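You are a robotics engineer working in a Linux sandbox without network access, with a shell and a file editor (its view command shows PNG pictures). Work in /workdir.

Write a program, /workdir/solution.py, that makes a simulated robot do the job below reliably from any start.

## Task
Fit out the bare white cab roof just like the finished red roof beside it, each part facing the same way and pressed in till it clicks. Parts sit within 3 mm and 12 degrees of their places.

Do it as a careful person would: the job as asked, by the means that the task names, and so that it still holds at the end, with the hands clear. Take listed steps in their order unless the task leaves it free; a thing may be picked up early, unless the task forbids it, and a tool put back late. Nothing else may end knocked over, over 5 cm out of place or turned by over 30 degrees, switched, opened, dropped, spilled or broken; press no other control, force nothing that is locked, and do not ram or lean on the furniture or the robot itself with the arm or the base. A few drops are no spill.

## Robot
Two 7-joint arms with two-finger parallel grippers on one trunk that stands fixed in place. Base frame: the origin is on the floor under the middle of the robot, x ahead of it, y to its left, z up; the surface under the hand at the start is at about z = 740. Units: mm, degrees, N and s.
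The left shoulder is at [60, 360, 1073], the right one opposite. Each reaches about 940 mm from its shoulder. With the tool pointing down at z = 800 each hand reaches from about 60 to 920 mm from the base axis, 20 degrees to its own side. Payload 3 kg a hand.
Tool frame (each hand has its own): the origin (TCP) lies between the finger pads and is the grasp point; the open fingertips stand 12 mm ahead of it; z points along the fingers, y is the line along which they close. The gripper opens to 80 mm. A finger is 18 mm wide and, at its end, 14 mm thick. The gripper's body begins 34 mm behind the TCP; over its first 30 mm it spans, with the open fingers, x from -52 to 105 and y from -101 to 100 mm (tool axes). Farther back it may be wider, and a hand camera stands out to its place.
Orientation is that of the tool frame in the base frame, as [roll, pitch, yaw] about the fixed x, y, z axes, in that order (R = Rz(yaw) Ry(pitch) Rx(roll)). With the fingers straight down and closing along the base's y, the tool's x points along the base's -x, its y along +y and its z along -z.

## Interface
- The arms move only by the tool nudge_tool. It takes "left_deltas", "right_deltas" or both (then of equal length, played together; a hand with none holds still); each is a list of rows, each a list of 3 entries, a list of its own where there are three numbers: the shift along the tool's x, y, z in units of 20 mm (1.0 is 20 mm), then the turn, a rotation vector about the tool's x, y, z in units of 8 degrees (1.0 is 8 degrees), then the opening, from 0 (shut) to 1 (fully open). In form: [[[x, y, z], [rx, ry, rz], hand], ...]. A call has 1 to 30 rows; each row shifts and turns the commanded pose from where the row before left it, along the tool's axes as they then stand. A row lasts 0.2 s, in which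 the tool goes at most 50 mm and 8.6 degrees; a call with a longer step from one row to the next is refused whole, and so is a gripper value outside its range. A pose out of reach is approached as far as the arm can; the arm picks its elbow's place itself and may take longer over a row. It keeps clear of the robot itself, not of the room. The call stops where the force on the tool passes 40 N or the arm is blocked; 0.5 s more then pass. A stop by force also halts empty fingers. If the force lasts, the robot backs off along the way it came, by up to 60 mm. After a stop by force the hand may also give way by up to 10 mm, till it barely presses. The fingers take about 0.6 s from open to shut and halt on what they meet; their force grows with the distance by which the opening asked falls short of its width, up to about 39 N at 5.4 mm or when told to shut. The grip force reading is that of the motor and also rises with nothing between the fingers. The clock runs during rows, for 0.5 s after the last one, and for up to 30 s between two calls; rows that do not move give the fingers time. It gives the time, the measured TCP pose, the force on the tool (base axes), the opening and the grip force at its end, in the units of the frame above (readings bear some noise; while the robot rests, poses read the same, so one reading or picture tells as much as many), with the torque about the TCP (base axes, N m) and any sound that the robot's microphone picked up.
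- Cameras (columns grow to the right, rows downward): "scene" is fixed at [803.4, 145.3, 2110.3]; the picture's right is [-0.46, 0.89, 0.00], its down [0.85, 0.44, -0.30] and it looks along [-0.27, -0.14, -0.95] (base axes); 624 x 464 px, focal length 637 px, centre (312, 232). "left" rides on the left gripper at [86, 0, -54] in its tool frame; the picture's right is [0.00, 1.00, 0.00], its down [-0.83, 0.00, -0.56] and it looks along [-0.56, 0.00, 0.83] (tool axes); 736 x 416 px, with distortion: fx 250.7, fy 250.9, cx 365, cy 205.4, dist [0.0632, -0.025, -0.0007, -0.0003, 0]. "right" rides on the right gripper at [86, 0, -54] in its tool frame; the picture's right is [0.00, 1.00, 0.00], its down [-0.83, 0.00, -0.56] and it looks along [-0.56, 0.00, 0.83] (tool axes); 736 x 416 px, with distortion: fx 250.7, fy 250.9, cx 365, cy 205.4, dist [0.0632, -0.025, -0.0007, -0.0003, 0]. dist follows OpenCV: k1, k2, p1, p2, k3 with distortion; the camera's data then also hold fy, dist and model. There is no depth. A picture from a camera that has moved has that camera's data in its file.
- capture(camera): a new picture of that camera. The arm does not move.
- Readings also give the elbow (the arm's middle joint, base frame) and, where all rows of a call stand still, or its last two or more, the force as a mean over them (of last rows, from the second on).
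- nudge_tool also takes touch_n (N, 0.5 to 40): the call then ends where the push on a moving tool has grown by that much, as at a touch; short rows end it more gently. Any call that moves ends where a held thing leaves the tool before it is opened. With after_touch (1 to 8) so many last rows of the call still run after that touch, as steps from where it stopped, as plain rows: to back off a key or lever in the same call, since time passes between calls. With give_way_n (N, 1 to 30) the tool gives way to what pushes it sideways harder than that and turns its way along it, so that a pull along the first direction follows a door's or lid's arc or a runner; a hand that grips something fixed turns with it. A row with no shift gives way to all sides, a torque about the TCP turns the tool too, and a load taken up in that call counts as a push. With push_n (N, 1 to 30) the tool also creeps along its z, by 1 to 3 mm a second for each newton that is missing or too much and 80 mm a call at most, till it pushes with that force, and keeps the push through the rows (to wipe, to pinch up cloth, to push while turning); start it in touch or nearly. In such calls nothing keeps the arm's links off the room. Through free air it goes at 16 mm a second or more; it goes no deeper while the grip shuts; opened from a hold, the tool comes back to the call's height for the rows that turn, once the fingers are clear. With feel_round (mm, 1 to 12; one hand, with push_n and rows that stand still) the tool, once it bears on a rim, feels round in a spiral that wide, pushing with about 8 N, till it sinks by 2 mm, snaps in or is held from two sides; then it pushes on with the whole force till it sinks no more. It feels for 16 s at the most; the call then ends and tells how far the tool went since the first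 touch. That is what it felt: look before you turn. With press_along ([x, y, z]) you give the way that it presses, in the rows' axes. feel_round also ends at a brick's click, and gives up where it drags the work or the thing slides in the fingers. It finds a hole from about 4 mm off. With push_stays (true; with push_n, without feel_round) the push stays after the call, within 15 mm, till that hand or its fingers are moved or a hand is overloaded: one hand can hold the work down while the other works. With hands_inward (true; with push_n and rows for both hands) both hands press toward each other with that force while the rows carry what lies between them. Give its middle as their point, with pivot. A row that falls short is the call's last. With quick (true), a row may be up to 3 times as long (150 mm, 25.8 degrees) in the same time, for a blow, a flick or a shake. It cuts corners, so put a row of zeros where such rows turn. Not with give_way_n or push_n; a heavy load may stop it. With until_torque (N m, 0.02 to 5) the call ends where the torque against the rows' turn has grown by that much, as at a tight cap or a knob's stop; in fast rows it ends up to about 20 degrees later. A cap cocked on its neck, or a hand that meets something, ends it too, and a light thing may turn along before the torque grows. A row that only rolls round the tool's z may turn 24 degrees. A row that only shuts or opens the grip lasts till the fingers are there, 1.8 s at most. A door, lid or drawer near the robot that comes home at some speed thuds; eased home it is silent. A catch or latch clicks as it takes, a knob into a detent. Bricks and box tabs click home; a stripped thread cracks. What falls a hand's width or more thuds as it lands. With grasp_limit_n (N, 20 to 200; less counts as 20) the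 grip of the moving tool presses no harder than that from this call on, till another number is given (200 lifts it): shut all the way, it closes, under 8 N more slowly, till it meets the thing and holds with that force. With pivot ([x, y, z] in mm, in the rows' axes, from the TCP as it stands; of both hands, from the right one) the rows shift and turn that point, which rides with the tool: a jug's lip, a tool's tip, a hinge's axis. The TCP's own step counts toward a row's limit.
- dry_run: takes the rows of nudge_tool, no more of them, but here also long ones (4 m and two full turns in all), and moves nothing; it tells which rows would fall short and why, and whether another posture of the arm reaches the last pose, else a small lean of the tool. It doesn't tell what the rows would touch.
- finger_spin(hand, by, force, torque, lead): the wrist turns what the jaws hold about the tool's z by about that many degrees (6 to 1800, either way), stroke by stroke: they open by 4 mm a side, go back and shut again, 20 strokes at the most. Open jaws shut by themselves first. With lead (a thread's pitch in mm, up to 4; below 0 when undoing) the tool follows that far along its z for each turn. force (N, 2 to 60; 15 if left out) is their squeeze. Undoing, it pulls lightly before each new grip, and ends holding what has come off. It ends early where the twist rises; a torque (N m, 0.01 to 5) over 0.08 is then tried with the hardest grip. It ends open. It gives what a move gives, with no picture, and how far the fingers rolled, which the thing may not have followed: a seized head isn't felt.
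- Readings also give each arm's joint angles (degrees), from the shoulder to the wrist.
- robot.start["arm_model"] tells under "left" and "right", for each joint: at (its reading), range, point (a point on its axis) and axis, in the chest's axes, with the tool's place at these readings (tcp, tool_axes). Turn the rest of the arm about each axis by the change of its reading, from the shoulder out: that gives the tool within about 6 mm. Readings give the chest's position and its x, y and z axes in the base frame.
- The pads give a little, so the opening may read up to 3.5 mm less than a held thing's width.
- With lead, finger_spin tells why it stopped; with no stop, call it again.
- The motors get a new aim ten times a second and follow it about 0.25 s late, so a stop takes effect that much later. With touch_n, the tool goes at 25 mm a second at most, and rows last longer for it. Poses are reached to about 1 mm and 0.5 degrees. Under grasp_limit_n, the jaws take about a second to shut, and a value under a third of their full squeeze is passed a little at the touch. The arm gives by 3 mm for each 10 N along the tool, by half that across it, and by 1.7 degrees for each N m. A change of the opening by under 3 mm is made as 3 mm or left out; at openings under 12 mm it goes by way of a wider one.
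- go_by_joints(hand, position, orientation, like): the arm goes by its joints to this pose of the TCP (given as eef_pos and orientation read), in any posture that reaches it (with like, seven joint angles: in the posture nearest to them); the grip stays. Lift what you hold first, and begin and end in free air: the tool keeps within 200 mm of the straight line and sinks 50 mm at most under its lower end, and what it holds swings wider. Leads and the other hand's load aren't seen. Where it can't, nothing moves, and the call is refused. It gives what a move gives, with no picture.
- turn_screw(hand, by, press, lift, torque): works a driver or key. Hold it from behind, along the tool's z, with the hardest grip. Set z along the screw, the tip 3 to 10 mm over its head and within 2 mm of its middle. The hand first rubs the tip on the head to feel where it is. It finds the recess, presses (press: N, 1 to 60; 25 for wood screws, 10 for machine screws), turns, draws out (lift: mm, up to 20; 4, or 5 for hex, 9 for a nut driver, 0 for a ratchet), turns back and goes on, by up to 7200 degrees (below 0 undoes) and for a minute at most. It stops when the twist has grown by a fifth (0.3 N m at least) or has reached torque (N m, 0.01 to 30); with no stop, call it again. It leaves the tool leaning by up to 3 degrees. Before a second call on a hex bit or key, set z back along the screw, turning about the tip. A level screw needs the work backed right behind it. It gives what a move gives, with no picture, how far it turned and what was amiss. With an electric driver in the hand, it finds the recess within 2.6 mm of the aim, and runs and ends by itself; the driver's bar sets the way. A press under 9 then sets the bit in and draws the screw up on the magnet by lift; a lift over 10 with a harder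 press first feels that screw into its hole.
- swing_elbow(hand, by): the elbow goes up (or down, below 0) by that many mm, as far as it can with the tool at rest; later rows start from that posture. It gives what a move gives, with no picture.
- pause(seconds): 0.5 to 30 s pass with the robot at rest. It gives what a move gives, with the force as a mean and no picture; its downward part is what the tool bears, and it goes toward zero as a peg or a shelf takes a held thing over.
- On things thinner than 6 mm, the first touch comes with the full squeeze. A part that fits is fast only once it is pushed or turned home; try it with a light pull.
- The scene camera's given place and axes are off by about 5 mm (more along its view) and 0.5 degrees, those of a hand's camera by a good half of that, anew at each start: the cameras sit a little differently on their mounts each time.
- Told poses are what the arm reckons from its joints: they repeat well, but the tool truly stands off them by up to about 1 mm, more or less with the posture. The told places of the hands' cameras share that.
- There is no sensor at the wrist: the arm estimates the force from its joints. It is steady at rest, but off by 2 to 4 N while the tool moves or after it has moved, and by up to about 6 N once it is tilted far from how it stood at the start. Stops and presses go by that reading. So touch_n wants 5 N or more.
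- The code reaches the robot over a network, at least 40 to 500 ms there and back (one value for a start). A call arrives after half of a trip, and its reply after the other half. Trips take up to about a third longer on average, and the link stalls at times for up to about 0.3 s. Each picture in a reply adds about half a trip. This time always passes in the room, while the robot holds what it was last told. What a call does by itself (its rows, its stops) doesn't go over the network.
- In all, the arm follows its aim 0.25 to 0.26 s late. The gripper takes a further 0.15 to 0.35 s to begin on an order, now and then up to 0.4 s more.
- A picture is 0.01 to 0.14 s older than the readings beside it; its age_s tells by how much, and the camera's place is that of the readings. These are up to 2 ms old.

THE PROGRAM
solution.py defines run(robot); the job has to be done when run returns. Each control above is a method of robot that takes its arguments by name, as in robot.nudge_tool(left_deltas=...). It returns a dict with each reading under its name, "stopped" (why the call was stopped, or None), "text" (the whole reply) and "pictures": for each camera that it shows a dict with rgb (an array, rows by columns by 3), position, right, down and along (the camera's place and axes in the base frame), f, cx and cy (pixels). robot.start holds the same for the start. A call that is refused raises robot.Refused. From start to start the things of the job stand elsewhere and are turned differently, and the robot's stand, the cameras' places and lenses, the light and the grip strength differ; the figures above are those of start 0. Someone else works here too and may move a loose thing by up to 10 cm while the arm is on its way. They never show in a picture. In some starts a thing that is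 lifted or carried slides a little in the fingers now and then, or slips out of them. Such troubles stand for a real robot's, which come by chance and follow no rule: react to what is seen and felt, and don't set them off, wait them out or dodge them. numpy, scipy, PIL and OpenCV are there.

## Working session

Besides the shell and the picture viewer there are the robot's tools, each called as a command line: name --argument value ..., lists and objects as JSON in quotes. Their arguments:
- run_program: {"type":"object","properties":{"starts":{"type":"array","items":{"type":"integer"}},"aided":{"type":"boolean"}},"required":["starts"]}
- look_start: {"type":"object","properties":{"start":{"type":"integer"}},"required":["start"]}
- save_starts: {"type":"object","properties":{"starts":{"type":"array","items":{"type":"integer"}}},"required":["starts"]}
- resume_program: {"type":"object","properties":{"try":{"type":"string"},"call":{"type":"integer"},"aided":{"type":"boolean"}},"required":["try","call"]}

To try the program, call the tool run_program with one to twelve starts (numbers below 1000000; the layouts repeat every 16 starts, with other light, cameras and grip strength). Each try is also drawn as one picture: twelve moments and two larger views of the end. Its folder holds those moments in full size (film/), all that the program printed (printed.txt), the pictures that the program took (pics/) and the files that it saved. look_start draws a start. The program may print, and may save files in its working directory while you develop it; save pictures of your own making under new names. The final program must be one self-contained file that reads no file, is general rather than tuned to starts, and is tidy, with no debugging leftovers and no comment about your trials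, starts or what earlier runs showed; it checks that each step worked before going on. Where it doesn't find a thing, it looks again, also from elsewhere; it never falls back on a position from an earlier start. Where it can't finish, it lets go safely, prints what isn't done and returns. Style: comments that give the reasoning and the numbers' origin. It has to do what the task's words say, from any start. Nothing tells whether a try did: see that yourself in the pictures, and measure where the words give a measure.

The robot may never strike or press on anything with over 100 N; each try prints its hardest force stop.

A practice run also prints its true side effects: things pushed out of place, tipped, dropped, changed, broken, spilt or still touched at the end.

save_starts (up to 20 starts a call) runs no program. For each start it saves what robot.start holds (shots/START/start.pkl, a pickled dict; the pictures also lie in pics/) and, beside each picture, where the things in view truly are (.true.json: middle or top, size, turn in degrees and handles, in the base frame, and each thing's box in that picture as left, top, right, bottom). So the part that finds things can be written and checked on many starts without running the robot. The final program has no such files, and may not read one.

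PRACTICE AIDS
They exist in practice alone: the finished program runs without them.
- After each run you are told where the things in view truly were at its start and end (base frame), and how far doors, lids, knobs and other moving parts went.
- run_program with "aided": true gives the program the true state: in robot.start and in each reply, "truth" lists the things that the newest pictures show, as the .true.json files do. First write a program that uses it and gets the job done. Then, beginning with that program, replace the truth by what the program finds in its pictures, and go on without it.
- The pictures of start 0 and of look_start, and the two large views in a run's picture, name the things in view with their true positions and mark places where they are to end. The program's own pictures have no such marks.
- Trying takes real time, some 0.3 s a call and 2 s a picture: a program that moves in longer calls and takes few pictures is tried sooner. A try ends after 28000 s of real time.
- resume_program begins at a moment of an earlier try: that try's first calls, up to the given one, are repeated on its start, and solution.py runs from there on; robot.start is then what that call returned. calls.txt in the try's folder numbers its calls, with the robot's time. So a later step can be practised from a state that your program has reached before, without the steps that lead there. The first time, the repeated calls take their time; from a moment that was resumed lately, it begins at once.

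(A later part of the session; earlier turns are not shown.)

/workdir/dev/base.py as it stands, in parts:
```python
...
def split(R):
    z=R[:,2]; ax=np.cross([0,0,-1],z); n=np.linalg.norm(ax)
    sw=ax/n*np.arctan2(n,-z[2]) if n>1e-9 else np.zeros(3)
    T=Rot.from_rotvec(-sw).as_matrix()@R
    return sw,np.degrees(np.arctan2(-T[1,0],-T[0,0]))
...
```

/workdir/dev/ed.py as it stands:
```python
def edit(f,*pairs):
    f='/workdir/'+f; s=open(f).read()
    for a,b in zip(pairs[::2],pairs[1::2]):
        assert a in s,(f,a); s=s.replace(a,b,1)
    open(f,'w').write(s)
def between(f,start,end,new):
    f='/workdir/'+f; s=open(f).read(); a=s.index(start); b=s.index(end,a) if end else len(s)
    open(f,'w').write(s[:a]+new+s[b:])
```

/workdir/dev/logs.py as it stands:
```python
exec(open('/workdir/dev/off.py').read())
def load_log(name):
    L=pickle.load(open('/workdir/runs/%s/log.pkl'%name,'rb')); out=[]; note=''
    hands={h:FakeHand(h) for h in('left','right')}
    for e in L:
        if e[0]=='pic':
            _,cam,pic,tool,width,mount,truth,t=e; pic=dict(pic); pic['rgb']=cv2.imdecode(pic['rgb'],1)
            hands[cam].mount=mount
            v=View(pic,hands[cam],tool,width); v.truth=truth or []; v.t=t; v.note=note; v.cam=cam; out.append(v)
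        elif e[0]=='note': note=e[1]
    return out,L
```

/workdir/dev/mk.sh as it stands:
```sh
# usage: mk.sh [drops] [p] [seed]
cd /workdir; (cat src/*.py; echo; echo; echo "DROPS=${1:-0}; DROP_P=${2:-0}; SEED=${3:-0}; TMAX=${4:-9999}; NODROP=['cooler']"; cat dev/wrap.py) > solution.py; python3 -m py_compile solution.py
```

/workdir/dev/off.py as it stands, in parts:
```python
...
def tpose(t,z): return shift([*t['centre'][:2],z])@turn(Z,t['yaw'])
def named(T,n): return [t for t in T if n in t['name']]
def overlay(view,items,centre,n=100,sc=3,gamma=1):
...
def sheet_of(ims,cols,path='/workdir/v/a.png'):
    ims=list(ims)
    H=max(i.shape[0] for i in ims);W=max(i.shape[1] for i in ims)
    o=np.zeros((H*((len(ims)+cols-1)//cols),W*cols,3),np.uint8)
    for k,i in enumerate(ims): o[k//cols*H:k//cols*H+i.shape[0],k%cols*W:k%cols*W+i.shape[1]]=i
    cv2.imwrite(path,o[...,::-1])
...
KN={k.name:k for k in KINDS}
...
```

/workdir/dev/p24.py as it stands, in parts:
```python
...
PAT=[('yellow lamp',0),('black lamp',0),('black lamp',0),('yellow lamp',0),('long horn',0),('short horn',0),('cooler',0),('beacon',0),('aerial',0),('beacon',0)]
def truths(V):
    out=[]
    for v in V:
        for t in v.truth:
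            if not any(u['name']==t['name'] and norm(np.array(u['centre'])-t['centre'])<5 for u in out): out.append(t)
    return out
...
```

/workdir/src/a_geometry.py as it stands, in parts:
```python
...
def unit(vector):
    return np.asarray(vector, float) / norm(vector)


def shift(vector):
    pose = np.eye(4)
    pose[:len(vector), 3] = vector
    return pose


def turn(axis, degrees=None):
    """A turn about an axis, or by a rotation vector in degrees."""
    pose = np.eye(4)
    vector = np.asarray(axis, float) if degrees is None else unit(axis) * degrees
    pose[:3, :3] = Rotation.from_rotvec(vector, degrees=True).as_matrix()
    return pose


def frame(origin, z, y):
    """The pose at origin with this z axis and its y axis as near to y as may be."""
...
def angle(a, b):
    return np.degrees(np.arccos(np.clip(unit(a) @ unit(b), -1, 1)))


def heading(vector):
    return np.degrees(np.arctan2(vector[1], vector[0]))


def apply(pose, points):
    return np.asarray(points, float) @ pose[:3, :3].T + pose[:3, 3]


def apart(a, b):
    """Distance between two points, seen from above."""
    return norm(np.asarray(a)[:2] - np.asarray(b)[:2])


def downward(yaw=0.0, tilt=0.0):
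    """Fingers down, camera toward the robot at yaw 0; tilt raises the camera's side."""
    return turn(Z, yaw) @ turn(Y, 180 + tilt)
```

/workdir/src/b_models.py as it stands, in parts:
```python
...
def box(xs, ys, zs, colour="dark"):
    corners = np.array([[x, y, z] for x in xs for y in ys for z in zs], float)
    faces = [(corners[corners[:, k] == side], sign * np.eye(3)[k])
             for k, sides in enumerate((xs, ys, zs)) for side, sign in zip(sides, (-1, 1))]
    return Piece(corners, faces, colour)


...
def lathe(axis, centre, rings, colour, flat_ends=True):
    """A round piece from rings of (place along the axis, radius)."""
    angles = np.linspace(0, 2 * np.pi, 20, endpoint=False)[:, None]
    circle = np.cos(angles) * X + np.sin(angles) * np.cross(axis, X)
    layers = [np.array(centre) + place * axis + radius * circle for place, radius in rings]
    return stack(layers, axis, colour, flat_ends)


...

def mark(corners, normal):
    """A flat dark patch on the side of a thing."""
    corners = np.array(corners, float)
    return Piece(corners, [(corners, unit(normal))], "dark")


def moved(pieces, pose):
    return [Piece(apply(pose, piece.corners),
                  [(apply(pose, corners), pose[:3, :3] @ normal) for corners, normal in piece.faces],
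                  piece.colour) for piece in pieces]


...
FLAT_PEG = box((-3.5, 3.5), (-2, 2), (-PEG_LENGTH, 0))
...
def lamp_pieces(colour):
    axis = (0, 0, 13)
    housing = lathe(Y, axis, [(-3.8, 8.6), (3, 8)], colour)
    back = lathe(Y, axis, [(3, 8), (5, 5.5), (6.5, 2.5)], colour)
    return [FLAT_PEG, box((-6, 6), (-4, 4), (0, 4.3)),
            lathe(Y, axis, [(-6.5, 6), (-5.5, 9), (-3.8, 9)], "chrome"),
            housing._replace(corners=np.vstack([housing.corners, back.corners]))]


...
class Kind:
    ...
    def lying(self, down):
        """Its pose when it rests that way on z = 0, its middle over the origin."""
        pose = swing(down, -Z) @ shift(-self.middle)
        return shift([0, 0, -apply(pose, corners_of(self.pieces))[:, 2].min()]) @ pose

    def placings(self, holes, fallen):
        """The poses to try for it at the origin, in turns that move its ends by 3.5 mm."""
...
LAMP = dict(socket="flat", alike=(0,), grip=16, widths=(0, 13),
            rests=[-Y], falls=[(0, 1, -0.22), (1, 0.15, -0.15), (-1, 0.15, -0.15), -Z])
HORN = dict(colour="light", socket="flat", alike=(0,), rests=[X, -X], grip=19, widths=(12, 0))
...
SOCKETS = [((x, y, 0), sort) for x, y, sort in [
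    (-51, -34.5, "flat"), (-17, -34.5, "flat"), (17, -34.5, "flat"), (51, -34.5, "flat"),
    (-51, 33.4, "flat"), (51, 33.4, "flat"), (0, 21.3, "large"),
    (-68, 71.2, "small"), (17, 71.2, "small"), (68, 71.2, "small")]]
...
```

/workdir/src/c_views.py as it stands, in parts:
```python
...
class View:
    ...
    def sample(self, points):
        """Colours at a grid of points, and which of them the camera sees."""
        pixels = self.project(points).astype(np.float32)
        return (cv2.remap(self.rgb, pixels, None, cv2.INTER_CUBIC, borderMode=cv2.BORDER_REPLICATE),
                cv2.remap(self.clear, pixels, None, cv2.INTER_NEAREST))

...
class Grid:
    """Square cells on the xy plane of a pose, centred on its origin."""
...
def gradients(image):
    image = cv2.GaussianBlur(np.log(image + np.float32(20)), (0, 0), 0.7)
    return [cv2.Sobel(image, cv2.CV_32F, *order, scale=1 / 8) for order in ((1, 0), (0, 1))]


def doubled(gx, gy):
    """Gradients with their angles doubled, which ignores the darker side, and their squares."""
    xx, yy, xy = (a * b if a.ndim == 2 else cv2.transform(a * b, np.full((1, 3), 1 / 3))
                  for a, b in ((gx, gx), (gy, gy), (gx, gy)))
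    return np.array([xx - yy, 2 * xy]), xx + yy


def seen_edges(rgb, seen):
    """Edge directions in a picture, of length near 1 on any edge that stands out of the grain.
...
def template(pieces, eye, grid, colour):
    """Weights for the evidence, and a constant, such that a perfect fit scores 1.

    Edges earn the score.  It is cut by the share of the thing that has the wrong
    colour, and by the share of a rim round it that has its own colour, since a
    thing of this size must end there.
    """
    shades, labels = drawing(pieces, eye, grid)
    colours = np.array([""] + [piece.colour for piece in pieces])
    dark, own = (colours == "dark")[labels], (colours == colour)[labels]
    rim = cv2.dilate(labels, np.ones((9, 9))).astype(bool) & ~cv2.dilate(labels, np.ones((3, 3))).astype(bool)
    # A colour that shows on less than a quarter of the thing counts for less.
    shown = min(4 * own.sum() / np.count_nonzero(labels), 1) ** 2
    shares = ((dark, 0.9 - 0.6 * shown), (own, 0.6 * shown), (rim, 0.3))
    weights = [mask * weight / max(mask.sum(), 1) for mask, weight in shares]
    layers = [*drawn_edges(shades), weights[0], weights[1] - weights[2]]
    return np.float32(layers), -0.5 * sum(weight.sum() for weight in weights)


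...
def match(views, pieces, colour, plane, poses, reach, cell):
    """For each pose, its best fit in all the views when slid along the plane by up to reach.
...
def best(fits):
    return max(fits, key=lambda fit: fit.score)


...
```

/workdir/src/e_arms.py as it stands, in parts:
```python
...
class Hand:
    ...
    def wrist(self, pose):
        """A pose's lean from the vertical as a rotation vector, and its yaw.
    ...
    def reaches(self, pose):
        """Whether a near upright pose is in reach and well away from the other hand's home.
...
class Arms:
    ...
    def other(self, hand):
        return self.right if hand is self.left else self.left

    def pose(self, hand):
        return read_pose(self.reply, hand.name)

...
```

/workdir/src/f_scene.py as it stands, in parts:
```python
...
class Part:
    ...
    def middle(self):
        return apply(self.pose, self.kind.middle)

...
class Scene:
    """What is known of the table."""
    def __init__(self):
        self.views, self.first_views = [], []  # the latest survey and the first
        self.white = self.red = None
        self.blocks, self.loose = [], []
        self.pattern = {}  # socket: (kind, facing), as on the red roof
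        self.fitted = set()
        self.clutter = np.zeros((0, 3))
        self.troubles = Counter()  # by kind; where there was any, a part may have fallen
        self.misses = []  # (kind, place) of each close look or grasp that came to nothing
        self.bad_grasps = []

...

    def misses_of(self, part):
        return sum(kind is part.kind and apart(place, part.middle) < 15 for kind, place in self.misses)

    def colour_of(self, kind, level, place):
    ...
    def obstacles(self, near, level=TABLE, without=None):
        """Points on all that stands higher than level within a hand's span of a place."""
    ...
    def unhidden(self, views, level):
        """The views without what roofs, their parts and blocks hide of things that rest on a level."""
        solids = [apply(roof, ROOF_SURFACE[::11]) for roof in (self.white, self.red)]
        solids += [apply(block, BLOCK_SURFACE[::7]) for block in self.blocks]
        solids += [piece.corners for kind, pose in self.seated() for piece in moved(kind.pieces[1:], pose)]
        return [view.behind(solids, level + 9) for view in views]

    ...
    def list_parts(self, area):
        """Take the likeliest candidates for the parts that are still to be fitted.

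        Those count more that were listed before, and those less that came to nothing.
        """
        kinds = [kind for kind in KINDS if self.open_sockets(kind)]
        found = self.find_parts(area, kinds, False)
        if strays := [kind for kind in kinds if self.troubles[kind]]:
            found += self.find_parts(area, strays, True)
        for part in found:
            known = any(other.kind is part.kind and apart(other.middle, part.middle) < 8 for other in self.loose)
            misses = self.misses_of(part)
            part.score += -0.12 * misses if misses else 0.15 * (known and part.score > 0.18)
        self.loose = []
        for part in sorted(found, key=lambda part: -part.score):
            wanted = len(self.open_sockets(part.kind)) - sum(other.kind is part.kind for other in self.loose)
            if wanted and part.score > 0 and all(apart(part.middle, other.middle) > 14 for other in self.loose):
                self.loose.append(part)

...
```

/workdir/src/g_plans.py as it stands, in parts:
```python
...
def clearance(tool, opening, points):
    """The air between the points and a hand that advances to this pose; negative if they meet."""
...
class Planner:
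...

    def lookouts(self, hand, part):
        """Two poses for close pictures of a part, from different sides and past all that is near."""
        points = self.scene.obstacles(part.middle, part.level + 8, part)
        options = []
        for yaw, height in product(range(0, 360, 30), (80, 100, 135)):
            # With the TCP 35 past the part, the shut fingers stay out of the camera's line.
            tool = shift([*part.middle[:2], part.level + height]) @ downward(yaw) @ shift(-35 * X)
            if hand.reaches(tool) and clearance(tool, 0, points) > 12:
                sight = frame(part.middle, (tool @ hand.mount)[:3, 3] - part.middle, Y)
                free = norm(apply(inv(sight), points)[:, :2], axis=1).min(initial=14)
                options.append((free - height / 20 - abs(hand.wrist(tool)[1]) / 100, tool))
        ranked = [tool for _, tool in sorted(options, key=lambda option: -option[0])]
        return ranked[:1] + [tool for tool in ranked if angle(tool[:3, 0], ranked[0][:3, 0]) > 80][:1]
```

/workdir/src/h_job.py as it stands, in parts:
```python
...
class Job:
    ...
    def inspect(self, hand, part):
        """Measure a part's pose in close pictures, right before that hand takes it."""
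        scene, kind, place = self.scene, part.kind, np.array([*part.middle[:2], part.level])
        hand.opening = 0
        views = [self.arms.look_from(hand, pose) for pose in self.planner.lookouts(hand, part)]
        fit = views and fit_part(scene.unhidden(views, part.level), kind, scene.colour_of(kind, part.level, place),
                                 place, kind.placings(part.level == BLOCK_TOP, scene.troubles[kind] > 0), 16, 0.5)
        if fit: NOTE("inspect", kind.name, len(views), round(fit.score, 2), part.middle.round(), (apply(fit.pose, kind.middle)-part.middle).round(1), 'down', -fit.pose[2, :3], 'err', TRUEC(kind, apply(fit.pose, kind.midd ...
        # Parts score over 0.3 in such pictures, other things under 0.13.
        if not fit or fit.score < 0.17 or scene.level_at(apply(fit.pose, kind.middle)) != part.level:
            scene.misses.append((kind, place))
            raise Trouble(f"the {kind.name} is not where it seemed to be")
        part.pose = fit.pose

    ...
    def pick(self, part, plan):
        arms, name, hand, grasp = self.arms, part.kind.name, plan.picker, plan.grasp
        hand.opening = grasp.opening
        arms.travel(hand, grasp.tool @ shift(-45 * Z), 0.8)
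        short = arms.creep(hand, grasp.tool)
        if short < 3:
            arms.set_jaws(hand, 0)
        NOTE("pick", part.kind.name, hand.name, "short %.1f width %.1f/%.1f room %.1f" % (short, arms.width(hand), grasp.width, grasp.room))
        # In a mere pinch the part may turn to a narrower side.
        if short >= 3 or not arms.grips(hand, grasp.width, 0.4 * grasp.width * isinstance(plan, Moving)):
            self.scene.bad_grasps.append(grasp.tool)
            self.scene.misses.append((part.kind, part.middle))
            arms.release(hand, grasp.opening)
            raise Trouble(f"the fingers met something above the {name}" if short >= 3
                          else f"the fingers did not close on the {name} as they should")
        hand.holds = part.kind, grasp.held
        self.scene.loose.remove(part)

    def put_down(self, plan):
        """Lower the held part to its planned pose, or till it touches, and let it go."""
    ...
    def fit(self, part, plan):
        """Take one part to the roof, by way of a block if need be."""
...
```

```bash
cd /workdir; cat > dev/p31.py <<'EOF'
exec(open('/workdir/dev/logs.py').read())
V,L=load_log('016_start23'); kind=KN['black lamp']
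views=[v for v in V if 985<v.t<995]
rest=kind.lying((0,1,0)); lens=apply(rest,(0,0,13))
P=[shift([674,-59,740])@turn(Z,y)@shift(-lens[:2])@rest for y in range(0,360,3)]
p=min(P,key=lambda p:abs(heading(-p[:3,2])-9))
f=match(views,kind.pieces,'lit',shift([674,-59,748]),[p],4,.5)[0]; print(f.score,apply(f.pose,kind.middle))
ims=[]
for v in views:
    ims.append(overlay(v,[(kind.pieces,f.pose)],[679,-58,746],80,4,0.5))
    g=Grid(shift([679,-58,748]),20,.5); rgb,seen=v.sample(g.points)
    e=seen_edges(rgb,seen)
    def viz(e,s=1):
        hsv=np.dstack([(np.degrees(np.arctan2(e[1],e[0]))%360)/2,np.full(e[0].shape,255),np.clip(np.hypot(*e)*s,0,1)*255]).astype(np.uint8)
        return cv2.resize(cv2.cvtColor(hsv,cv2.COLOR_HSV2RGB),None,fx=4,fy=4,interpolation=cv2.INTER_NEAREST)
    ims.append(cv2.resize(np.clip((rgb.astype(float)-15)*4,0,255).astype(np.uint8),None,fx=4,fy=4,interpolation=cv2.INTER_NEAREST))
    ims.append(viz(e)); w,c=template(moved(kind.pieces,f.pose),v.eye,g,'lit'); ims.append(viz(w[:2],1/np.hypot(*w[:2]).max()))
    print(2*np.sqrt(np.median(doubled(*gradients(rgb))[1])))
sheet_of(ims,4)
EOF
python3 dev/p31.py
```

```text
0.4437853336334228 [680.53 -57.52 746.5 ]
0.072000936
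0.058609437
```

View /workdir/v/a.png

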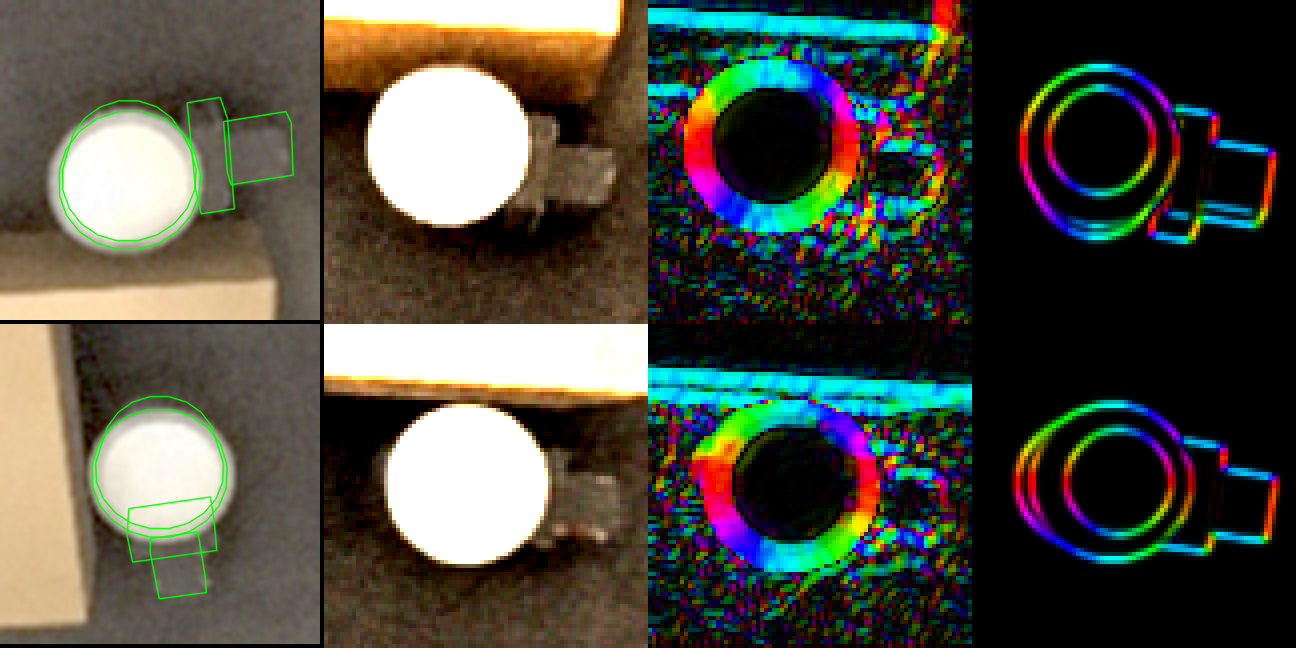

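```bash
cd /workdir; grep -h " inspect " runs/01[356]_*/notes.txt | python3 -c "
import sys,re,collections,numpy as np
D=collections.defaultdict(list)
for l in sys.stdin:
    m=re.search(r'inspect ([a-z ]+) \d (\S+) .*err \[(.*)\]',l)
    if m:
        e=np.linalg.norm(np.array(m[3].split(),float)); D[m[1],e<6].append(float(m[2]))
for k in sorted(D): print(k,len(D[k]),np.round(sorted(D[k]),2)[:7] if k[1] else np.round(sorted(D[k]),2)[::-1][:12])
"
cat > dev/p32.py <<'EOF'
exec(open('/workdir/dev/logs.py').read())
V,L=load_log('016_start23'); ims=[]
for t,p in ((1230,[430,85,747]),(1310,[671,240,750]),(1422,[724,395,746]),(1511,[459,-71,746])):
    for v in [v for v in V if v.t<=t+.6][-2:]: ims.append(overlay(v,[],p,140,2,0.6))
sheet_of(ims,4)
EOF
python3 dev/p32.py
```

```text
('aerial', np.True_) 11 [0.31 0.37 0.38 0.4  0.41 0.42 0.42]
('beacon', np.True_) 44 [0.44 0.44 0.47 0.49 0.49 0.51 0.52]
('black lamp', np.False_) 14 [0.37 0.36 0.26 0.25 0.24 0.24 0.22 0.2  0.2  0.19 0.18 0.18]
('black lamp', np.True_) 44 [0.31 0.33 0.33 0.34 0.34 0.34 0.36]
('cooler', np.True_) 11 [0.66 0.68 0.68 0.69 0.7  0.71 0.71]
('long horn', np.False_) 1 [-0.49]
('long horn', np.True_) 13 [0.3  0.32 0.33 0.35 0.37 0.39 0.39]
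('short horn', np.True_) 18 [0.31 0.32 0.38 0.39 0.4  0.4  0.41]
('yellow lamp', np.False_) 1 [-0.66]
('yellow lamp', np.True_) 35 [-0.08 -0.03  0.32  0.42  0.44  0.45  0.48]
```

View /workdir/v/a.png

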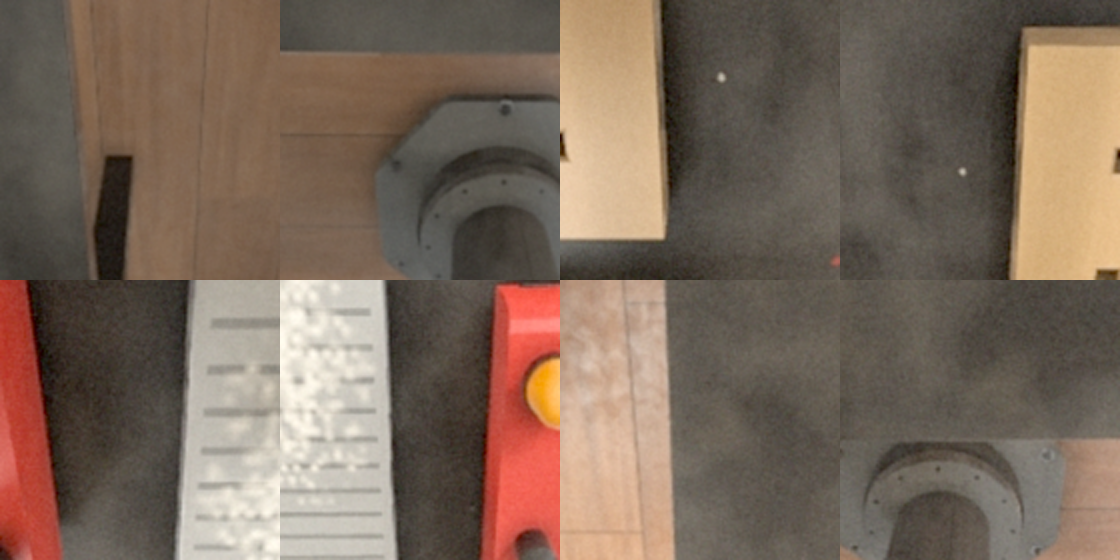

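```bash
cd /workdir; python3 - <<'EOF'
exec(open('/workdir/dev/ed.py').read())
edit('src/b_models.py','[(-6.5, 6), (-5.5, 9), (-3.8, 9)]','[(-6.5, 7.8), (-6, 9), (-3.8, 9)]','falls=[(0, 1, -0.22),','falls=[(0, 1, -0.07),')
EOF
cat > dev/p33.py <<'EOF'
# margin of the true pose over other poses for logged black-lamp inspects on the table
__name__='x'; exec(open('/workdir/dev/p24.py').read())
import re
for name in sys.argv[1:]:
    V,L=load_log(name); n=0
    T=truths(V[:30]); S=Scene(); S.pattern={s:(KN[k],f) for s,(k,f) in zip(SOCKETS,PAT)}
    S.white=tpose(named(T,'bare')[0],780); S.red=tpose(named(T,'finished')[0],780); S.blocks=[tpose(t,758) for t in T if t['name'] in('lamp block','horn block')]
    for e in L:
        if e[0]=='pic': n+=1
        if e[0]=='note' and ' inspect black' in e[1]:
            m=re.match(r' *(\d+) inspect (\w+ \w+) (\d) (\S+) \[(.*?)\]',e[1]); p=np.array(m[5].split(),float)
            if p[2]>757 or float(m[4])<0.28: continue
            views=V[n-int(m[3]):n]; tt=min(named(truths(views),'spot'),key=lambda u:norm(u['centre']-p)); c=np.array(tt['centre'])
            kind=KN['black lamp']; place=np.array([*p[:2],740]); out=''; vs=S.unhidden(views,740)
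            for cell in (.5,.7,.9):
                t0=time.time()
                F=match(vs,kind.pieces,'lit',shift(place+8*Z),[shift(place)@q for q in kind.placings(False,True)],16,cell)
                ok=[angle(f.pose[:3,0],apply(turn(Z,tt['yaw']),X))<25 and apart(apply(f.pose,kind.middle),c)<4 for f in F]
                a=best([f for f,o in zip(F,ok) if o] or F[:1]); b=best([f for f,o in zip(F,ok) if not o and (apart(apply(f.pose,kind.middle),c)>4 or angle(f.pose[:3,2],a.pose[:3,2])>40 or angle(f.pose[:3,1],a.pose[:3,1])>40)])
                out+=' | %.2f %.2f%s'%(a.score,b.score,(-b.pose[2,:3]).round().astype(int))
            print(name[4:],m[1],(-a.pose[2,:3]).round().astype(int),out,flush=True)
EOF
(python3 dev/p33.py 016_start23 016_start26 016_start27 016_start18 013_start13 > /tmp/o1 &  python3 dev/p33.py 015_start5 015_start8 015_start12 015_start15 013_start1 > /tmp/o2; wait); cat /tmp/o1 /tmp/o2
```

```text
start23 751 [ 0 -1  0]  | 0.39 0.30[0 1 0] | 0.40 0.35[0 1 0] | 0.38 0.35[0 1 0]
start23 862 [ 0 -1  0]  | 0.29 0.27[0 1 0] | 0.31 0.30[0 1 0] | 0.30 0.30[0 1 0]
start23 993 [0 1 0]  | 0.52 0.49[0 1 0] | 0.59 0.51[0 1 0] | 0.62 0.51[0 1 0]
start23 1064 [0 1 0]  | 0.53 0.47[0 1 0] | 0.55 0.48[0 1 0] | 0.59 0.49[0 1 0]
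start26 474 [ 0 -1  0]  | 0.47 0.36[0 1 0] | 0.45 0.37[0 1 0] | 0.40 0.37[0 1 0]
start26 557 [ 0 -1  0]  | 0.35 0.40[0 1 0] | 0.38 0.41[0 1 0] | 0.39 0.40[0 1 0]
start27 126 [ 0 -1  0]  | 0.38 0.36[0 1 0] | 0.38 0.39[0 1 0] | 0.37 0.38[0 1 0]
start27 700 [ 0 -1  0]  | 0.52 0.38[0 1 0] | 0.55 0.40[0 1 0] | 0.54 0.40[0 1 0]
start18 224 [ 0 -1  0]  | 0.46 0.34[0 1 0] | 0.43 0.33[0 1 0] | 0.41 0.38[0 1 0]
start18 655 [ 0 -1  0]  | 0.46 0.31[ 0 -1  0] | 0.44 0.33[0 1 0] | 0.41 0.33[0 1 0]
start13 400 [ 0 -1  0]  | 0.47 0.34[0 1 0] | 0.42 0.38[0 1 0] | 0.42 0.40[0 1 0]
start13 475 [ 0 -1  0]  | 0.43 0.32[0 1 0] | 0.42 0.37[0 1 0] | 0.40 0.36[0 1 0]
start13 1033 [ 0 -1  0]  | 0.43 0.40[0 1 0] | 0.44 0.42[0 1 0] | 0.39 0.40[0 1 0]
start13 1337 [ 0 -1  0]  | 0.08 0.26[1 0 0] | 0.07 0.26[1 0 0] | 0.06 0.29[1 0 0]
start5 311 [ 0 -1  0]  | 0.31 0.26[0 1 0] | 0.30 0.29[0 1 0] | 0.31 0.28[0 1 0]
start5 964 [ 0 -1  0]  | 0.31 0.28[0 1 0] | 0.30 0.30[0 1 0] | 0.27 0.28[0 1 0]
start8 230 [ 0 -1  0]  | 0.46 0.29[0 1 0] | 0.47 0.33[0 1 0] | 0.46 0.37[0 1 0]
start8 548 [ 0 -1  0]  | 0.33 0.27[ 0 -1  0] | 0.36 0.28[0 1 0] | 0.37 0.31[0 1 0]
start12 311 [ 0 -1  0]  | 0.37 0.35[0 1 0] | 0.34 0.34[0 1 0] | 0.34 0.32[0 1 0]
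start12 601 [ 0 -1  0]  | 0.45 0.39[0 1 0] | 0.41 0.38[0 1 0] | 0.39 0.41[0 1 0]
start15 212 [ 0 -1  0]  | 0.37 0.31[ 0 -1  0] | 0.34 0.34[0 1 0] | 0.31 0.31[0 1 0]
start15 229 [ 0 -1  0]  | 0.35 0.31[0 1 0] | 0.33 0.33[0 1 0] | 0.31 0.33[0 1 0]
start15 504 [ 0 -1  0]  | 0.44 0.31[0 1 0] | 0.40 0.33[0 1 0] | 0.39 0.33[0 1 0]
start1 117 [ 0 -1  0]  | 0.30 0.28[0 1 0] | 0.32 0.29[0 1 0] | 0.29 0.28[0 1 0]
start1 201 [ 0 -1  0]  | 0.47 0.35[ 0 -1  0] | 0.47 0.37[0 1 0] | 0.48 0.39[0 1 0]
start1 586 [0 1 0]  | 0.56 0.51[0 1 0] | 0.63 0.55[0 1 0] | 0.66 0.56[0 1 0]
```

```bash
cd /workdir; python3 - <<'EOF'
exec(open('/workdir/dev/ed.py').read())
edit('src/b_models.py','''def mark(corners, normal):
    """A flat dark patch on the side of a thing."""''','''def mark(corners, normal, colour="dark"):
    """A flat patch on the side of a thing."""''','''[(corners, unit(normal))], "dark")''','''[(corners, unit(normal))], colour)''',
'''    return [FLAT_PEG, box((-6, 6), (-4, 4), (0, 4.3)),
            lathe(Y, axis, [(-6.5, 7.8), (-6, 9), (-3.8, 9)], "chrome"),
''','''    rim = lathe(Y, axis, [(-6.5, 7.8), (-6, 9), (-3.8, 9)], "chrome")
    return [FLAT_PEG, box((-6, 6), (-4, 4), (0, 4.3)), rim, mark(*rim.faces[0], "lens"),
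''')
edit('src/c_views.py','''    dark, own = (colours == "dark")[labels], (colours == colour)[labels]
''','''    dark, own, lens = ((colours == each)[labels] for each in ("dark", colour, "lens"))
''','''    shown = min(4 * own.sum() / np.count_nonzero(labels), 1) ** 2
    shares = ((dark, 0.9 - 0.6 * shown), (own, 0.6 * shown), (rim, 0.3))
''','''    area = np.count_nonzero(labels)
    shown = min(4 * own.sum() / area, 1) ** 2
    shares = ((dark, 0.9 - 0.6 * shown), (lens, lens.sum() / area), (own, 0.6 * shown), (rim, 0.3))
''','weights[0], weights[1] - weights[2]]','weights[0] - weights[1], weights[2] - weights[3]]')
EOF
sed -i 's/for cell in (.5,.7,.9)/for cell in (.5,.7)/' dev/p33.py
(python3 dev/p33.py 016_start23 016_start26 016_start27 016_start18 013_start13 > /tmp/o1 &  python3 dev/p33.py 015_start5 015_start8 015_start12 015_start15 013_start1 > /tmp/o2; wait); cat /tmp/o1 /tmp/o2 | sed 's/  */ /g'
```

```text
start23 751 [ 0 -1 0] | 0.39 0.29[ 0 -1 0] | 0.40 0.27[ 0 -1 0]
start23 862 [ 0 -1 0] | 0.29 0.25[ 0 -1 0] | 0.31 0.26[ 0 -1 0]
start23 993 [0 1 0] | 0.52 0.49[0 1 0] | 0.59 0.51[0 1 0]
start23 1064 [0 1 0] | 0.53 0.47[0 1 0] | 0.55 0.48[0 1 0]
start26 474 [ 0 -1 0] | 0.47 0.35[ 0 -1 0] | 0.45 0.36[ 0 -1 0]
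start26 557 [ 0 -1 0] | 0.35 0.28[ 0 -1 0] | 0.38 0.33[ 0 0 -1]
start27 126 [ 0 -1 0] | 0.38 0.32[ 0 -1 0] | 0.38 0.31[ 0 -1 0]
start27 700 [ 0 -1 0] | 0.52 0.33[ 0 -1 0] | 0.55 0.34[ 0 -1 0]
start18 224 [ 0 -1 0] | 0.46 0.32[ 0 -1 0] | 0.43 0.31[ 0 -1 0]
start18 655 [ 0 -1 0] | 0.46 0.31[ 0 -1 0] | 0.44 0.33[ 0 -1 0]
start13 400 [ 0 -1 0] | 0.47 0.31[ 0 -1 0] | 0.42 0.29[ 0 -1 0]
start13 475 [ 0 -1 0] | 0.43 0.32[ 0 -1 0] | 0.42 0.31[ 0 -1 0]
start13 1033 [ 0 -1 0] | 0.43 0.31[ 0 -1 0] | 0.44 0.34[1 0 0]
start13 1337 [ 0 -1 0] | 0.08 0.23[1 0 0] | 0.07 0.23[1 0 0]
start5 311 [ 0 -1 0] | 0.31 0.25[ 0 -1 0] | 0.30 0.25[ 0 -1 0]
start5 964 [ 0 -1 0] | 0.31 0.26[ 0 -1 0] | 0.30 0.24[ 0 -1 0]
start8 230 [ 0 -1 0] | 0.46 0.28[ 0 -1 0] | 0.47 0.31[ 0 -1 0]
start8 548 [ 0 -1 0] | 0.33 0.27[ 0 -1 0] | 0.36 0.27[ 0 -1 0]
start12 311 [ 0 -1 0] | 0.37 0.26[ 0 -1 0] | 0.34 0.24[1 0 0]
start12 601 [ 0 -1 0] | 0.45 0.33[ 0 -1 0] | 0.41 0.31[ 0 -1 0]
start15 212 [ 0 -1 0] | 0.37 0.31[ 0 -1 0] | 0.34 0.29[ 0 -1 0]
start15 229 [ 0 -1 0] | 0.35 0.29[ 0 -1 0] | 0.33 0.31[ 0 -1 0]
start15 504 [ 0 -1 0] | 0.44 0.25[ 0 -1 0] | 0.40 0.25[ 0 -1 0]
start1 117 [ 0 -1 0] | 0.30 0.18[ 0 -1 0] | 0.32 0.18[-1 0 0]
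start1 201 [ 0 -1 0] | 0.47 0.35[ 0 -1 0] | 0.47 0.36[ 0 -1 0]
start1 586 [0 1 0] | 0.56 0.51[0 1 0] | 0.63 0.55[0 1 0]
```

```bash
cd /workdir; python3 - <<'EOF'
exec(open('/workdir/dev/ed.py').read())
between('src/g_plans.py','    def lookouts',None,'''    def lookouts(self, hand, part):
        """Up to three poses for close pictures of a part, from different sides and past all that is near."""
        points = self.scene.obstacles(part.middle, part.level + 8, part)
        options, chosen = [], []
        for yaw, height in product(range(0, 360, 30), (80, 100, 135)):
            # With the TCP 35 past the part, the shut fingers stay out of the camera's line.
            tool = shift([*part.middle[:2], part.level + height]) @ downward(yaw) @ shift(-35 * X)
            if hand.reaches(tool) and clearance(tool, 0, points) > 12:
                sight = frame(part.middle, (tool @ hand.mount)[:3, 3] - part.middle, Y)
                free = norm(apply(inv(sight), points)[:, :2], axis=1).min(initial=14)
                options.append((free - height / 20 - abs(hand.wrist(tool)[1]) / 100, tool))
        options.sort(key=lambda option: -option[0])
        for merit, tool in options:
            wanted = len(chosen) < 2 or len(chosen) == 2 and merit > options[0][0] - 3
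            if wanted and all(angle(tool[:3, 0], other[:3, 0]) > 80 for other in chosen):
                chosen.append(tool)
        return sorted(chosen, key=lambda tool: hand.wrist(tool)[1])


''')
edit('src/f_scene.py','''        self.misses = []  # (kind, place) of each close look or grasp that came to nothing
''','''        self.doubts = []  # (kind, place, loss of score) for each look or grasp that came to nothing
''','''    def misses_of(self, part):
        return sum(kind is part.kind and apart(place, part.middle) < 15 for kind, place in self.misses)
''','''    def doubt(self, part, loss):
        self.doubts.append((part.kind, part.middle, loss))
''','''            misses = self.misses_of(part)
            part.score += -0.12 * misses if misses else 0.15 * (known and part.score > 0.18)
''','''            part.score += 0.15 * (known and part.score > 0.18) - sum(
                loss for kind, place, loss in self.doubts if kind is part.kind and apart(place, part.middle) < 15)
''')
edit('src/h_job.py','''        # Parts score over 0.3 in such pictures, other things under 0.13.
        if not fit or fit.score < 0.17 or''','''        # Parts score over 0.3 in such pictures, the table's edge and narrow gaps up to 0.2.
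        if not fit or fit.score < 0.23 or''','''            scene.misses.append((kind, place))
''','''            scene.loose.remove(part)
            scene.doubt(part, 0.2)
''','self.scene.misses.append((part.kind, part.middle))','self.scene.doubt(part, 0.04)','self.scene.misses.append((part.kind, part.middle))','self.scene.doubt(part, 0.04)',
'scene.troubles[kind] > 0), 16, 0.5)','scene.troubles[kind] > 0), 16, 0.6)')
EOF
grep -n "misses" src/*.py | cut -c1-80; bash dev/mk.sh 12 0.13 2 1500
```

```text
src/d_finding.py:62:            misses = [view.project(apply(pose, place), mount
src/d_finding.py:63:            return np.concatenate([*misses, [0.5 * (pose[2, 
src/d_finding.py:130:        misses = [view.project(apply(pose, place)) - pixel 
src/d_finding.py:131:        return np.concatenate([3 * misses[0], *misses, [x[2
```

run_program --starts '[30,16,19,25]' --aided true

```text
start 30: the program ran to its end; ended at 1501 s after 628 calls; force stops 0; side effects: none; picture: runs/017_start30/film.png
truly, at the start (base frame, mm): bare cab roof middle [560.0, 49.0, 760.0], turned -92.0 degrees; spot lamp middle [452.0, 190.0, 746.0], turned 162.0 degrees; spot lamp middle [438.0, 134.0, 746.0], turned 137.0 degrees; spot lamp middle [438.0, 295.0, 746.0], turned -29.0 degrees; spot lamp middle [496.0, 262.0, 746.0], turned -117.0 degrees; long air horn middle [626.0, -93.0, 747.0], turned 93.0 degrees; short air horn middle [484.0, -227.0, 747.0], turned -77.0 degrees; beacon middle [634.0, 194.0, 748.0], turned 129.0 degrees; beacon middle [408.0, 188.0, 748.0], turned 172.0 degrees; roof cooler middle [475.0, -278.0, 751.0], turned 140.0 degrees; aerial middle [611.0, -189.0, 793.0], turned -92.0 degrees; lamp block middle [545.0, 208.0,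 749.0], turned -90.0 degrees; horn block middle [571.0, -159.0, 749.0], turned -92.0 degrees; finished cab roof middle [565.0, 385.0, 799.0], turned -84.0 degrees; loading ramp middle [720.0, 327.0, 746.0], turned -90.0 degrees; spare floor panel middle [745.0, 100.0, 744.0], turned -90.0 degrees
truly, at the end (base frame, mm): bare cab roof middle [560.0, 48.0, 760.0], turned -91.0 degrees; spot lamp middle [525.0, -3.0, 788.0], turned -90.0 degrees; spot lamp middle [526.0, 31.0, 787.0], turned -91.0 degrees; spot lamp middle [527.0, 65.0, 787.0], turned -91.0 degrees; spot lamp middle [750.0, -114.0, 747.0], turned 102.0 degrees; long air horn middle [577.0, 98.0, 785.0], turned -91.0 degrees; short air horn middle [583.0, -4.0, 785.0], turned -91.0 degrees; beacon middle [633.0, 114.0, 787.0], turned 89.0 degrees; beacon middle [630.0, -22.0, 787.0], turned -166.0 degrees; roof cooler middle [475.0, -278.0, 751.0], turned 140.0 degrees; aerial middle [611.0, -189.0, 793.0], turned -92.0 degrees; horn block middle [571.0, -159.0, 749.0], turned -92.0 degrees; model skip middle [730.0, -345.0, 763.0], turned 0.0 degrees; finished cab roof middle [565.0, 385.0, 799.0], turned -84.0 degrees; model timber middle [810.0, -425.0, 747.0], turned -104.0 degrees; yellow duster middle [823.0, -194.0, 740.0], its own corners [[723.0, -91.0, 741.0], [717.0, -288.0, 741.0], [916.0, -294.0, 742.0], [922.0, -97.0, 741.0]], 100% lying open
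the black lamp slipped out of the right hand
the beacon slipped out of the left hand
the yellow lamp slipped out of the right hand
the yellow lamp is not where it seemed to be
the yellow lamp slipped out of the right hand
the short horn slipped out of the left hand
File "solution.py", line 1709, in nudge_tool
    if A.reply['t']>TMAX: raise RuntimeError('dev time limit')
                          ^^^^^^^^^^^^^^^^^^^^^^^^^^^^^^^^^^^^
RuntimeError: dev time limit

fitted 6 t 1501 cpu 468

start 16: the program ran to its end; ended at 1038 s after 569 calls; force stops 0; side effects: none; picture: runs/017_start16/film.png
truly, at the start (base frame, mm): bare cab roof middle [556.0, -79.0, 760.0], turned -87.0 degrees; spot lamp middle [436.0, 48.0, 746.0], turned -29.0 degrees; spot lamp middle [432.0, -131.0, 746.0], turned 163.0 degrees; spot lamp middle [446.0, 101.0, 746.0], turned -154.0 degrees; spot lamp middle [497.0, 46.0, 746.0], turned -103.0 degrees; long air horn middle [630.0, -315.0, 747.0], turned 84.0 degrees; short air horn middle [426.0, -178.0, 747.0], turned -51.0 degrees; beacon middle [584.0, 93.0, 765.0], turned -168.0 degrees; beacon middle [627.0, 163.0, 748.0], turned 95.0 degrees; roof cooler middle [640.0, -213.0, 751.0], turned 69.0 degrees; aerial middle [577.0, -261.0, 793.0], turned -89.0 degrees; model skip middle [730.0, -445.0, 763.0], turned 0.0 degrees; lamp block middle [545.0, 108.0, 749.0], turned -90.0 degrees; horn block middle [536.0, -234.0, 749.0], turned -89.0 degrees; stray screw middle [664.0, 93.0, 742.0], turned -111.0 degrees; finished cab roof middle [553.0, 288.0, 799.0], turned -86.0 degrees
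truly, at the end (base frame, mm): bare cab roof middle [556.0, -79.0, 760.0], turned -87.0 degrees; spot lamp middle [524.0, -131.0, 787.0], turned -87.0 degrees; spot lamp middle [521.0, -63.0, 787.0], turned -87.0 degrees; spot lamp middle [523.0, -97.0, 787.0], turned -87.0 degrees; spot lamp middle [520.0, -29.0, 787.0], turned -87.0 degrees; long air horn middle [570.0, -27.0, 785.0], turned -87.0 degrees; short air horn middle [582.0, -129.0, 785.0], turned -88.0 degrees; beacon middle [624.0, -8.0, 787.0], turned -163.0 degrees; beacon middle [630.0, -144.0, 787.0], turned 152.0 degrees; roof cooler middle [577.0, -78.0, 784.0], turned 93.0 degrees; aerial middle [628.0, -93.0, 815.0], turned -85.0 degrees; finished cab roof middle [553.0, 288.0, 799.0], turned -86.0 degrees; horn block middle [536.0, -234.0, 749.0], turned -89.0 degrees; model skip middle [730.0, -445.0, 763.0], turned 0.0 degrees; spare wheel middle [720.0, -695.0, 751.0], turned -90.0 degrees; model timber middle [785.0, -588.0, 747.0], turned -85.0 degrees
the black lamp slipped out of the right hand
All parts have clicked in.
fitted 10 t 1038 cpu 164

start 19: the program ran to its end; ended at 1501 s after 765 calls; force stops 0; side effects: cr beacon1 on the floor; picture: runs/017_start19/film.png
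truly, at the start (base frame, mm): bare cab roof middle [458.0, -13.0, 760.0], turned -89.0 degrees; spot lamp middle [301.0, 30.0, 746.0], turned 52.0 degrees; spot lamp middle [315.0, 252.0, 746.0], turned 94.0 degrees; spot lamp middle [344.0, -91.0, 746.0], turned 171.0 degrees; spot lamp middle [355.0, 103.0, 746.0], turned 128.0 degrees; long air horn middle [560.0, -259.0, 747.0], turned 68.0 degrees; short air horn middle [461.0, -265.0, 747.0], turned -168.0 degrees; beacon middle [550.0, 172.0, 748.0], turned -47.0 degrees; beacon middle [310.0, 106.0, 748.0], turned 174.0 degrees; roof cooler middle [363.0, -276.0, 751.0], turned -154.0 degrees; aerial middle [479.0, -201.0, 793.0], turned -94.0 degrees; stray screw middle [564.0, 143.0, 742.0], turned -111.0 degrees; loading ramp middle [620.0, 277.0, 746.0], turned -90.0 degrees; lamp block middle [445.0, 159.0, 749.0], turned -90.0 degrees; horn block middle [441.0, -169.0, 749.0], turned -94.0 degrees; plywood bracket blank middle [725.0, 205.0, 742.0], turned -103.0 degrees
truly, at the end (base frame, mm): bare cab roof middle [457.0, -13.0, 760.0], turned -89.0 degrees; spot lamp middle [422.0, 38.0, 787.0], turned -89.0 degrees; spot lamp middle [423.0, -30.0, 787.0], turned -89.0 degrees; spot lamp middle [423.0, 4.0, 787.0], turned -89.0 degrees; spot lamp middle [423.0, -64.0, 787.0], turned -89.0 degrees; short air horn middle [481.0, -64.0, 785.0], turned -89.0 degrees; beacon middle [529.0, -80.0, 787.0], turned 166.0 degrees; roof cooler middle [478.0, -13.0, 784.0], turned -89.0 degrees; aerial middle [479.0, -201.0, 793.0], turned -94.0 degrees; finished cab roof middle [444.0, 343.0, 799.0], turned -92.0 degrees; model skip middle [630.0, -395.0, 763.0], turned 0.0 degrees; spare wheel middle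 [620.0, -645.0, 751.0], turned -90.0 degrees; model timber middle [685.0, -538.0, 747.0], turned -85.0 degrees; loading ramp middle [620.0, 277.0, 746.0], turned -90.0 degrees; model timber middle [710.0, -475.0, 747.0], turned -104.0 degrees; model timber middle [700.0, -560.0, 747.0], turned -86.0 degrees
truly, parts that move: drill switch turns from 0 (shut) to 24 (open) degrees: -0 at the start, -0 to -0 on the way, -0 at the end; drill chuck turns from 0 (shut) to 360 (open) degrees: 0 at the start, 0 to 0 on the way, 0 at the end
the beacon slipped out of the left hand
the long horn slipped out of the right hand
the long horn slipped out of the right hand
the long horn is not where it seemed to be
the black lamp slipped out of the left hand
the long horn is not where it seemed to be
the long horn is not where it seemed to be
the long horn is not where it seemed to be
the long horn is not where it seemed to be
the long horn is not where it seemed to be
the long horn is not where it seemed to be
File "solution.py", line 1709, in nudge_tool
    if A.reply['t']>TMAX: raise RuntimeError('dev time limit')
                          ^^^^^^^^^^^^^^^^^^^^^^^^^^^^^^^^^^^^
RuntimeError: dev time limit

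fitted 7 t 1501 cpu 689

start 25: the program ran to its end; ended at 1501 s after 659 calls; force stops 0; side effects: cr horn1 on the floor; cr beacon0 is still touched; picture: runs/017_start25/film.png
truly, at the start (base frame, mm): bare cab roof middle [648.0, 90.0, 760.0], turned -90.0 degrees; spot lamp middle [757.0, 159.0, 746.0], turned -64.0 degrees; spot lamp middle [729.0, 274.0, 746.0], turned -178.0 degrees; spot lamp middle [757.0, 101.0, 746.0], turned -1.0 degrees; spot lamp middle [558.0, 220.0, 746.0], turned -165.0 degrees; long air horn middle [685.0, -171.0, 747.0], turned -176.0 degrees; short air horn middle [520.0, 14.0, 747.0], turned 41.0 degrees; beacon middle [526.0, 94.0, 748.0], turned 157.0 degrees; beacon middle [743.0, 210.0, 748.0], turned -83.0 degrees; roof cooler middle [614.0, -188.0, 751.0], turned 49.0 degrees; aerial middle [720.0, -95.0, 793.0], turned -80.0 degrees; lamp block middle [634.0, 260.0, 749.0], turned -92.0 degrees; finished cab roof middle [640.0, 436.0, 799.0], turned -93.0 degrees; loading ramp middle [820.0, 377.0, 746.0], turned -90.0 degrees; horn block middle [676.0, -73.0, 749.0], turned -80.0 degrees; spare floor panel middle [845.0, 150.0, 744.0], turned -90.0 degrees
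truly, at the end (base frame, mm): bare cab roof middle [647.0, 89.0, 760.0], turned -90.0 degrees; spot lamp middle [613.0, 38.0, 787.0], turned -90.0 degrees; spot lamp middle [613.0, 106.0, 787.0], turned -90.0 degrees; spot lamp middle [613.0, 72.0, 787.0], turned -90.0 degrees; spot lamp middle [613.0, 140.0, 787.0], turned -90.0 degrees; long air horn middle [663.0, 140.0, 785.0], turned -90.0 degrees; short air horn middle [1.0, 320.0, 7.0], turned -45.0 degrees; beacon middle [637.0, -55.0, 893.0], turned -170.0 degrees; beacon middle [743.0, 210.0, 748.0], turned -83.0 degrees; roof cooler middle [668.0, 89.0, 784.0], turned 90.0 degrees; aerial middle [720.0, -95.0, 793.0], turned -80.0 degrees; horn block middle [676.0, -73.0, 749.0], turned -80.0 degrees; stray screw middle [780.0, 55.0, 742.0], turned -35.0 degrees; paint brush middle [914.0, -9.0, 745.0], turned 5.0 degrees; spare floor panel middle [845.0, 150.0, 744.0], turned -90.0 degrees; model skip middle [830.0, -295.0, 763.0], turned 0.0 degrees
the black lamp slipped out of the left hand
the black lamp slipped out of the left hand
the beacon slipped out of the right hand
the beacon slipped out of the right hand
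the beacon slipped out of the right hand
File "solution.py", line 1709, in nudge_tool
    if A.reply['t']>TMAX: raise RuntimeError('dev time limit')
                          ^^^^^^^^^^^^^^^^^^^^^^^^^^^^^^^^^^^^
RuntimeError: dev time limit

fitted 6 t 1500 cpu 389
```

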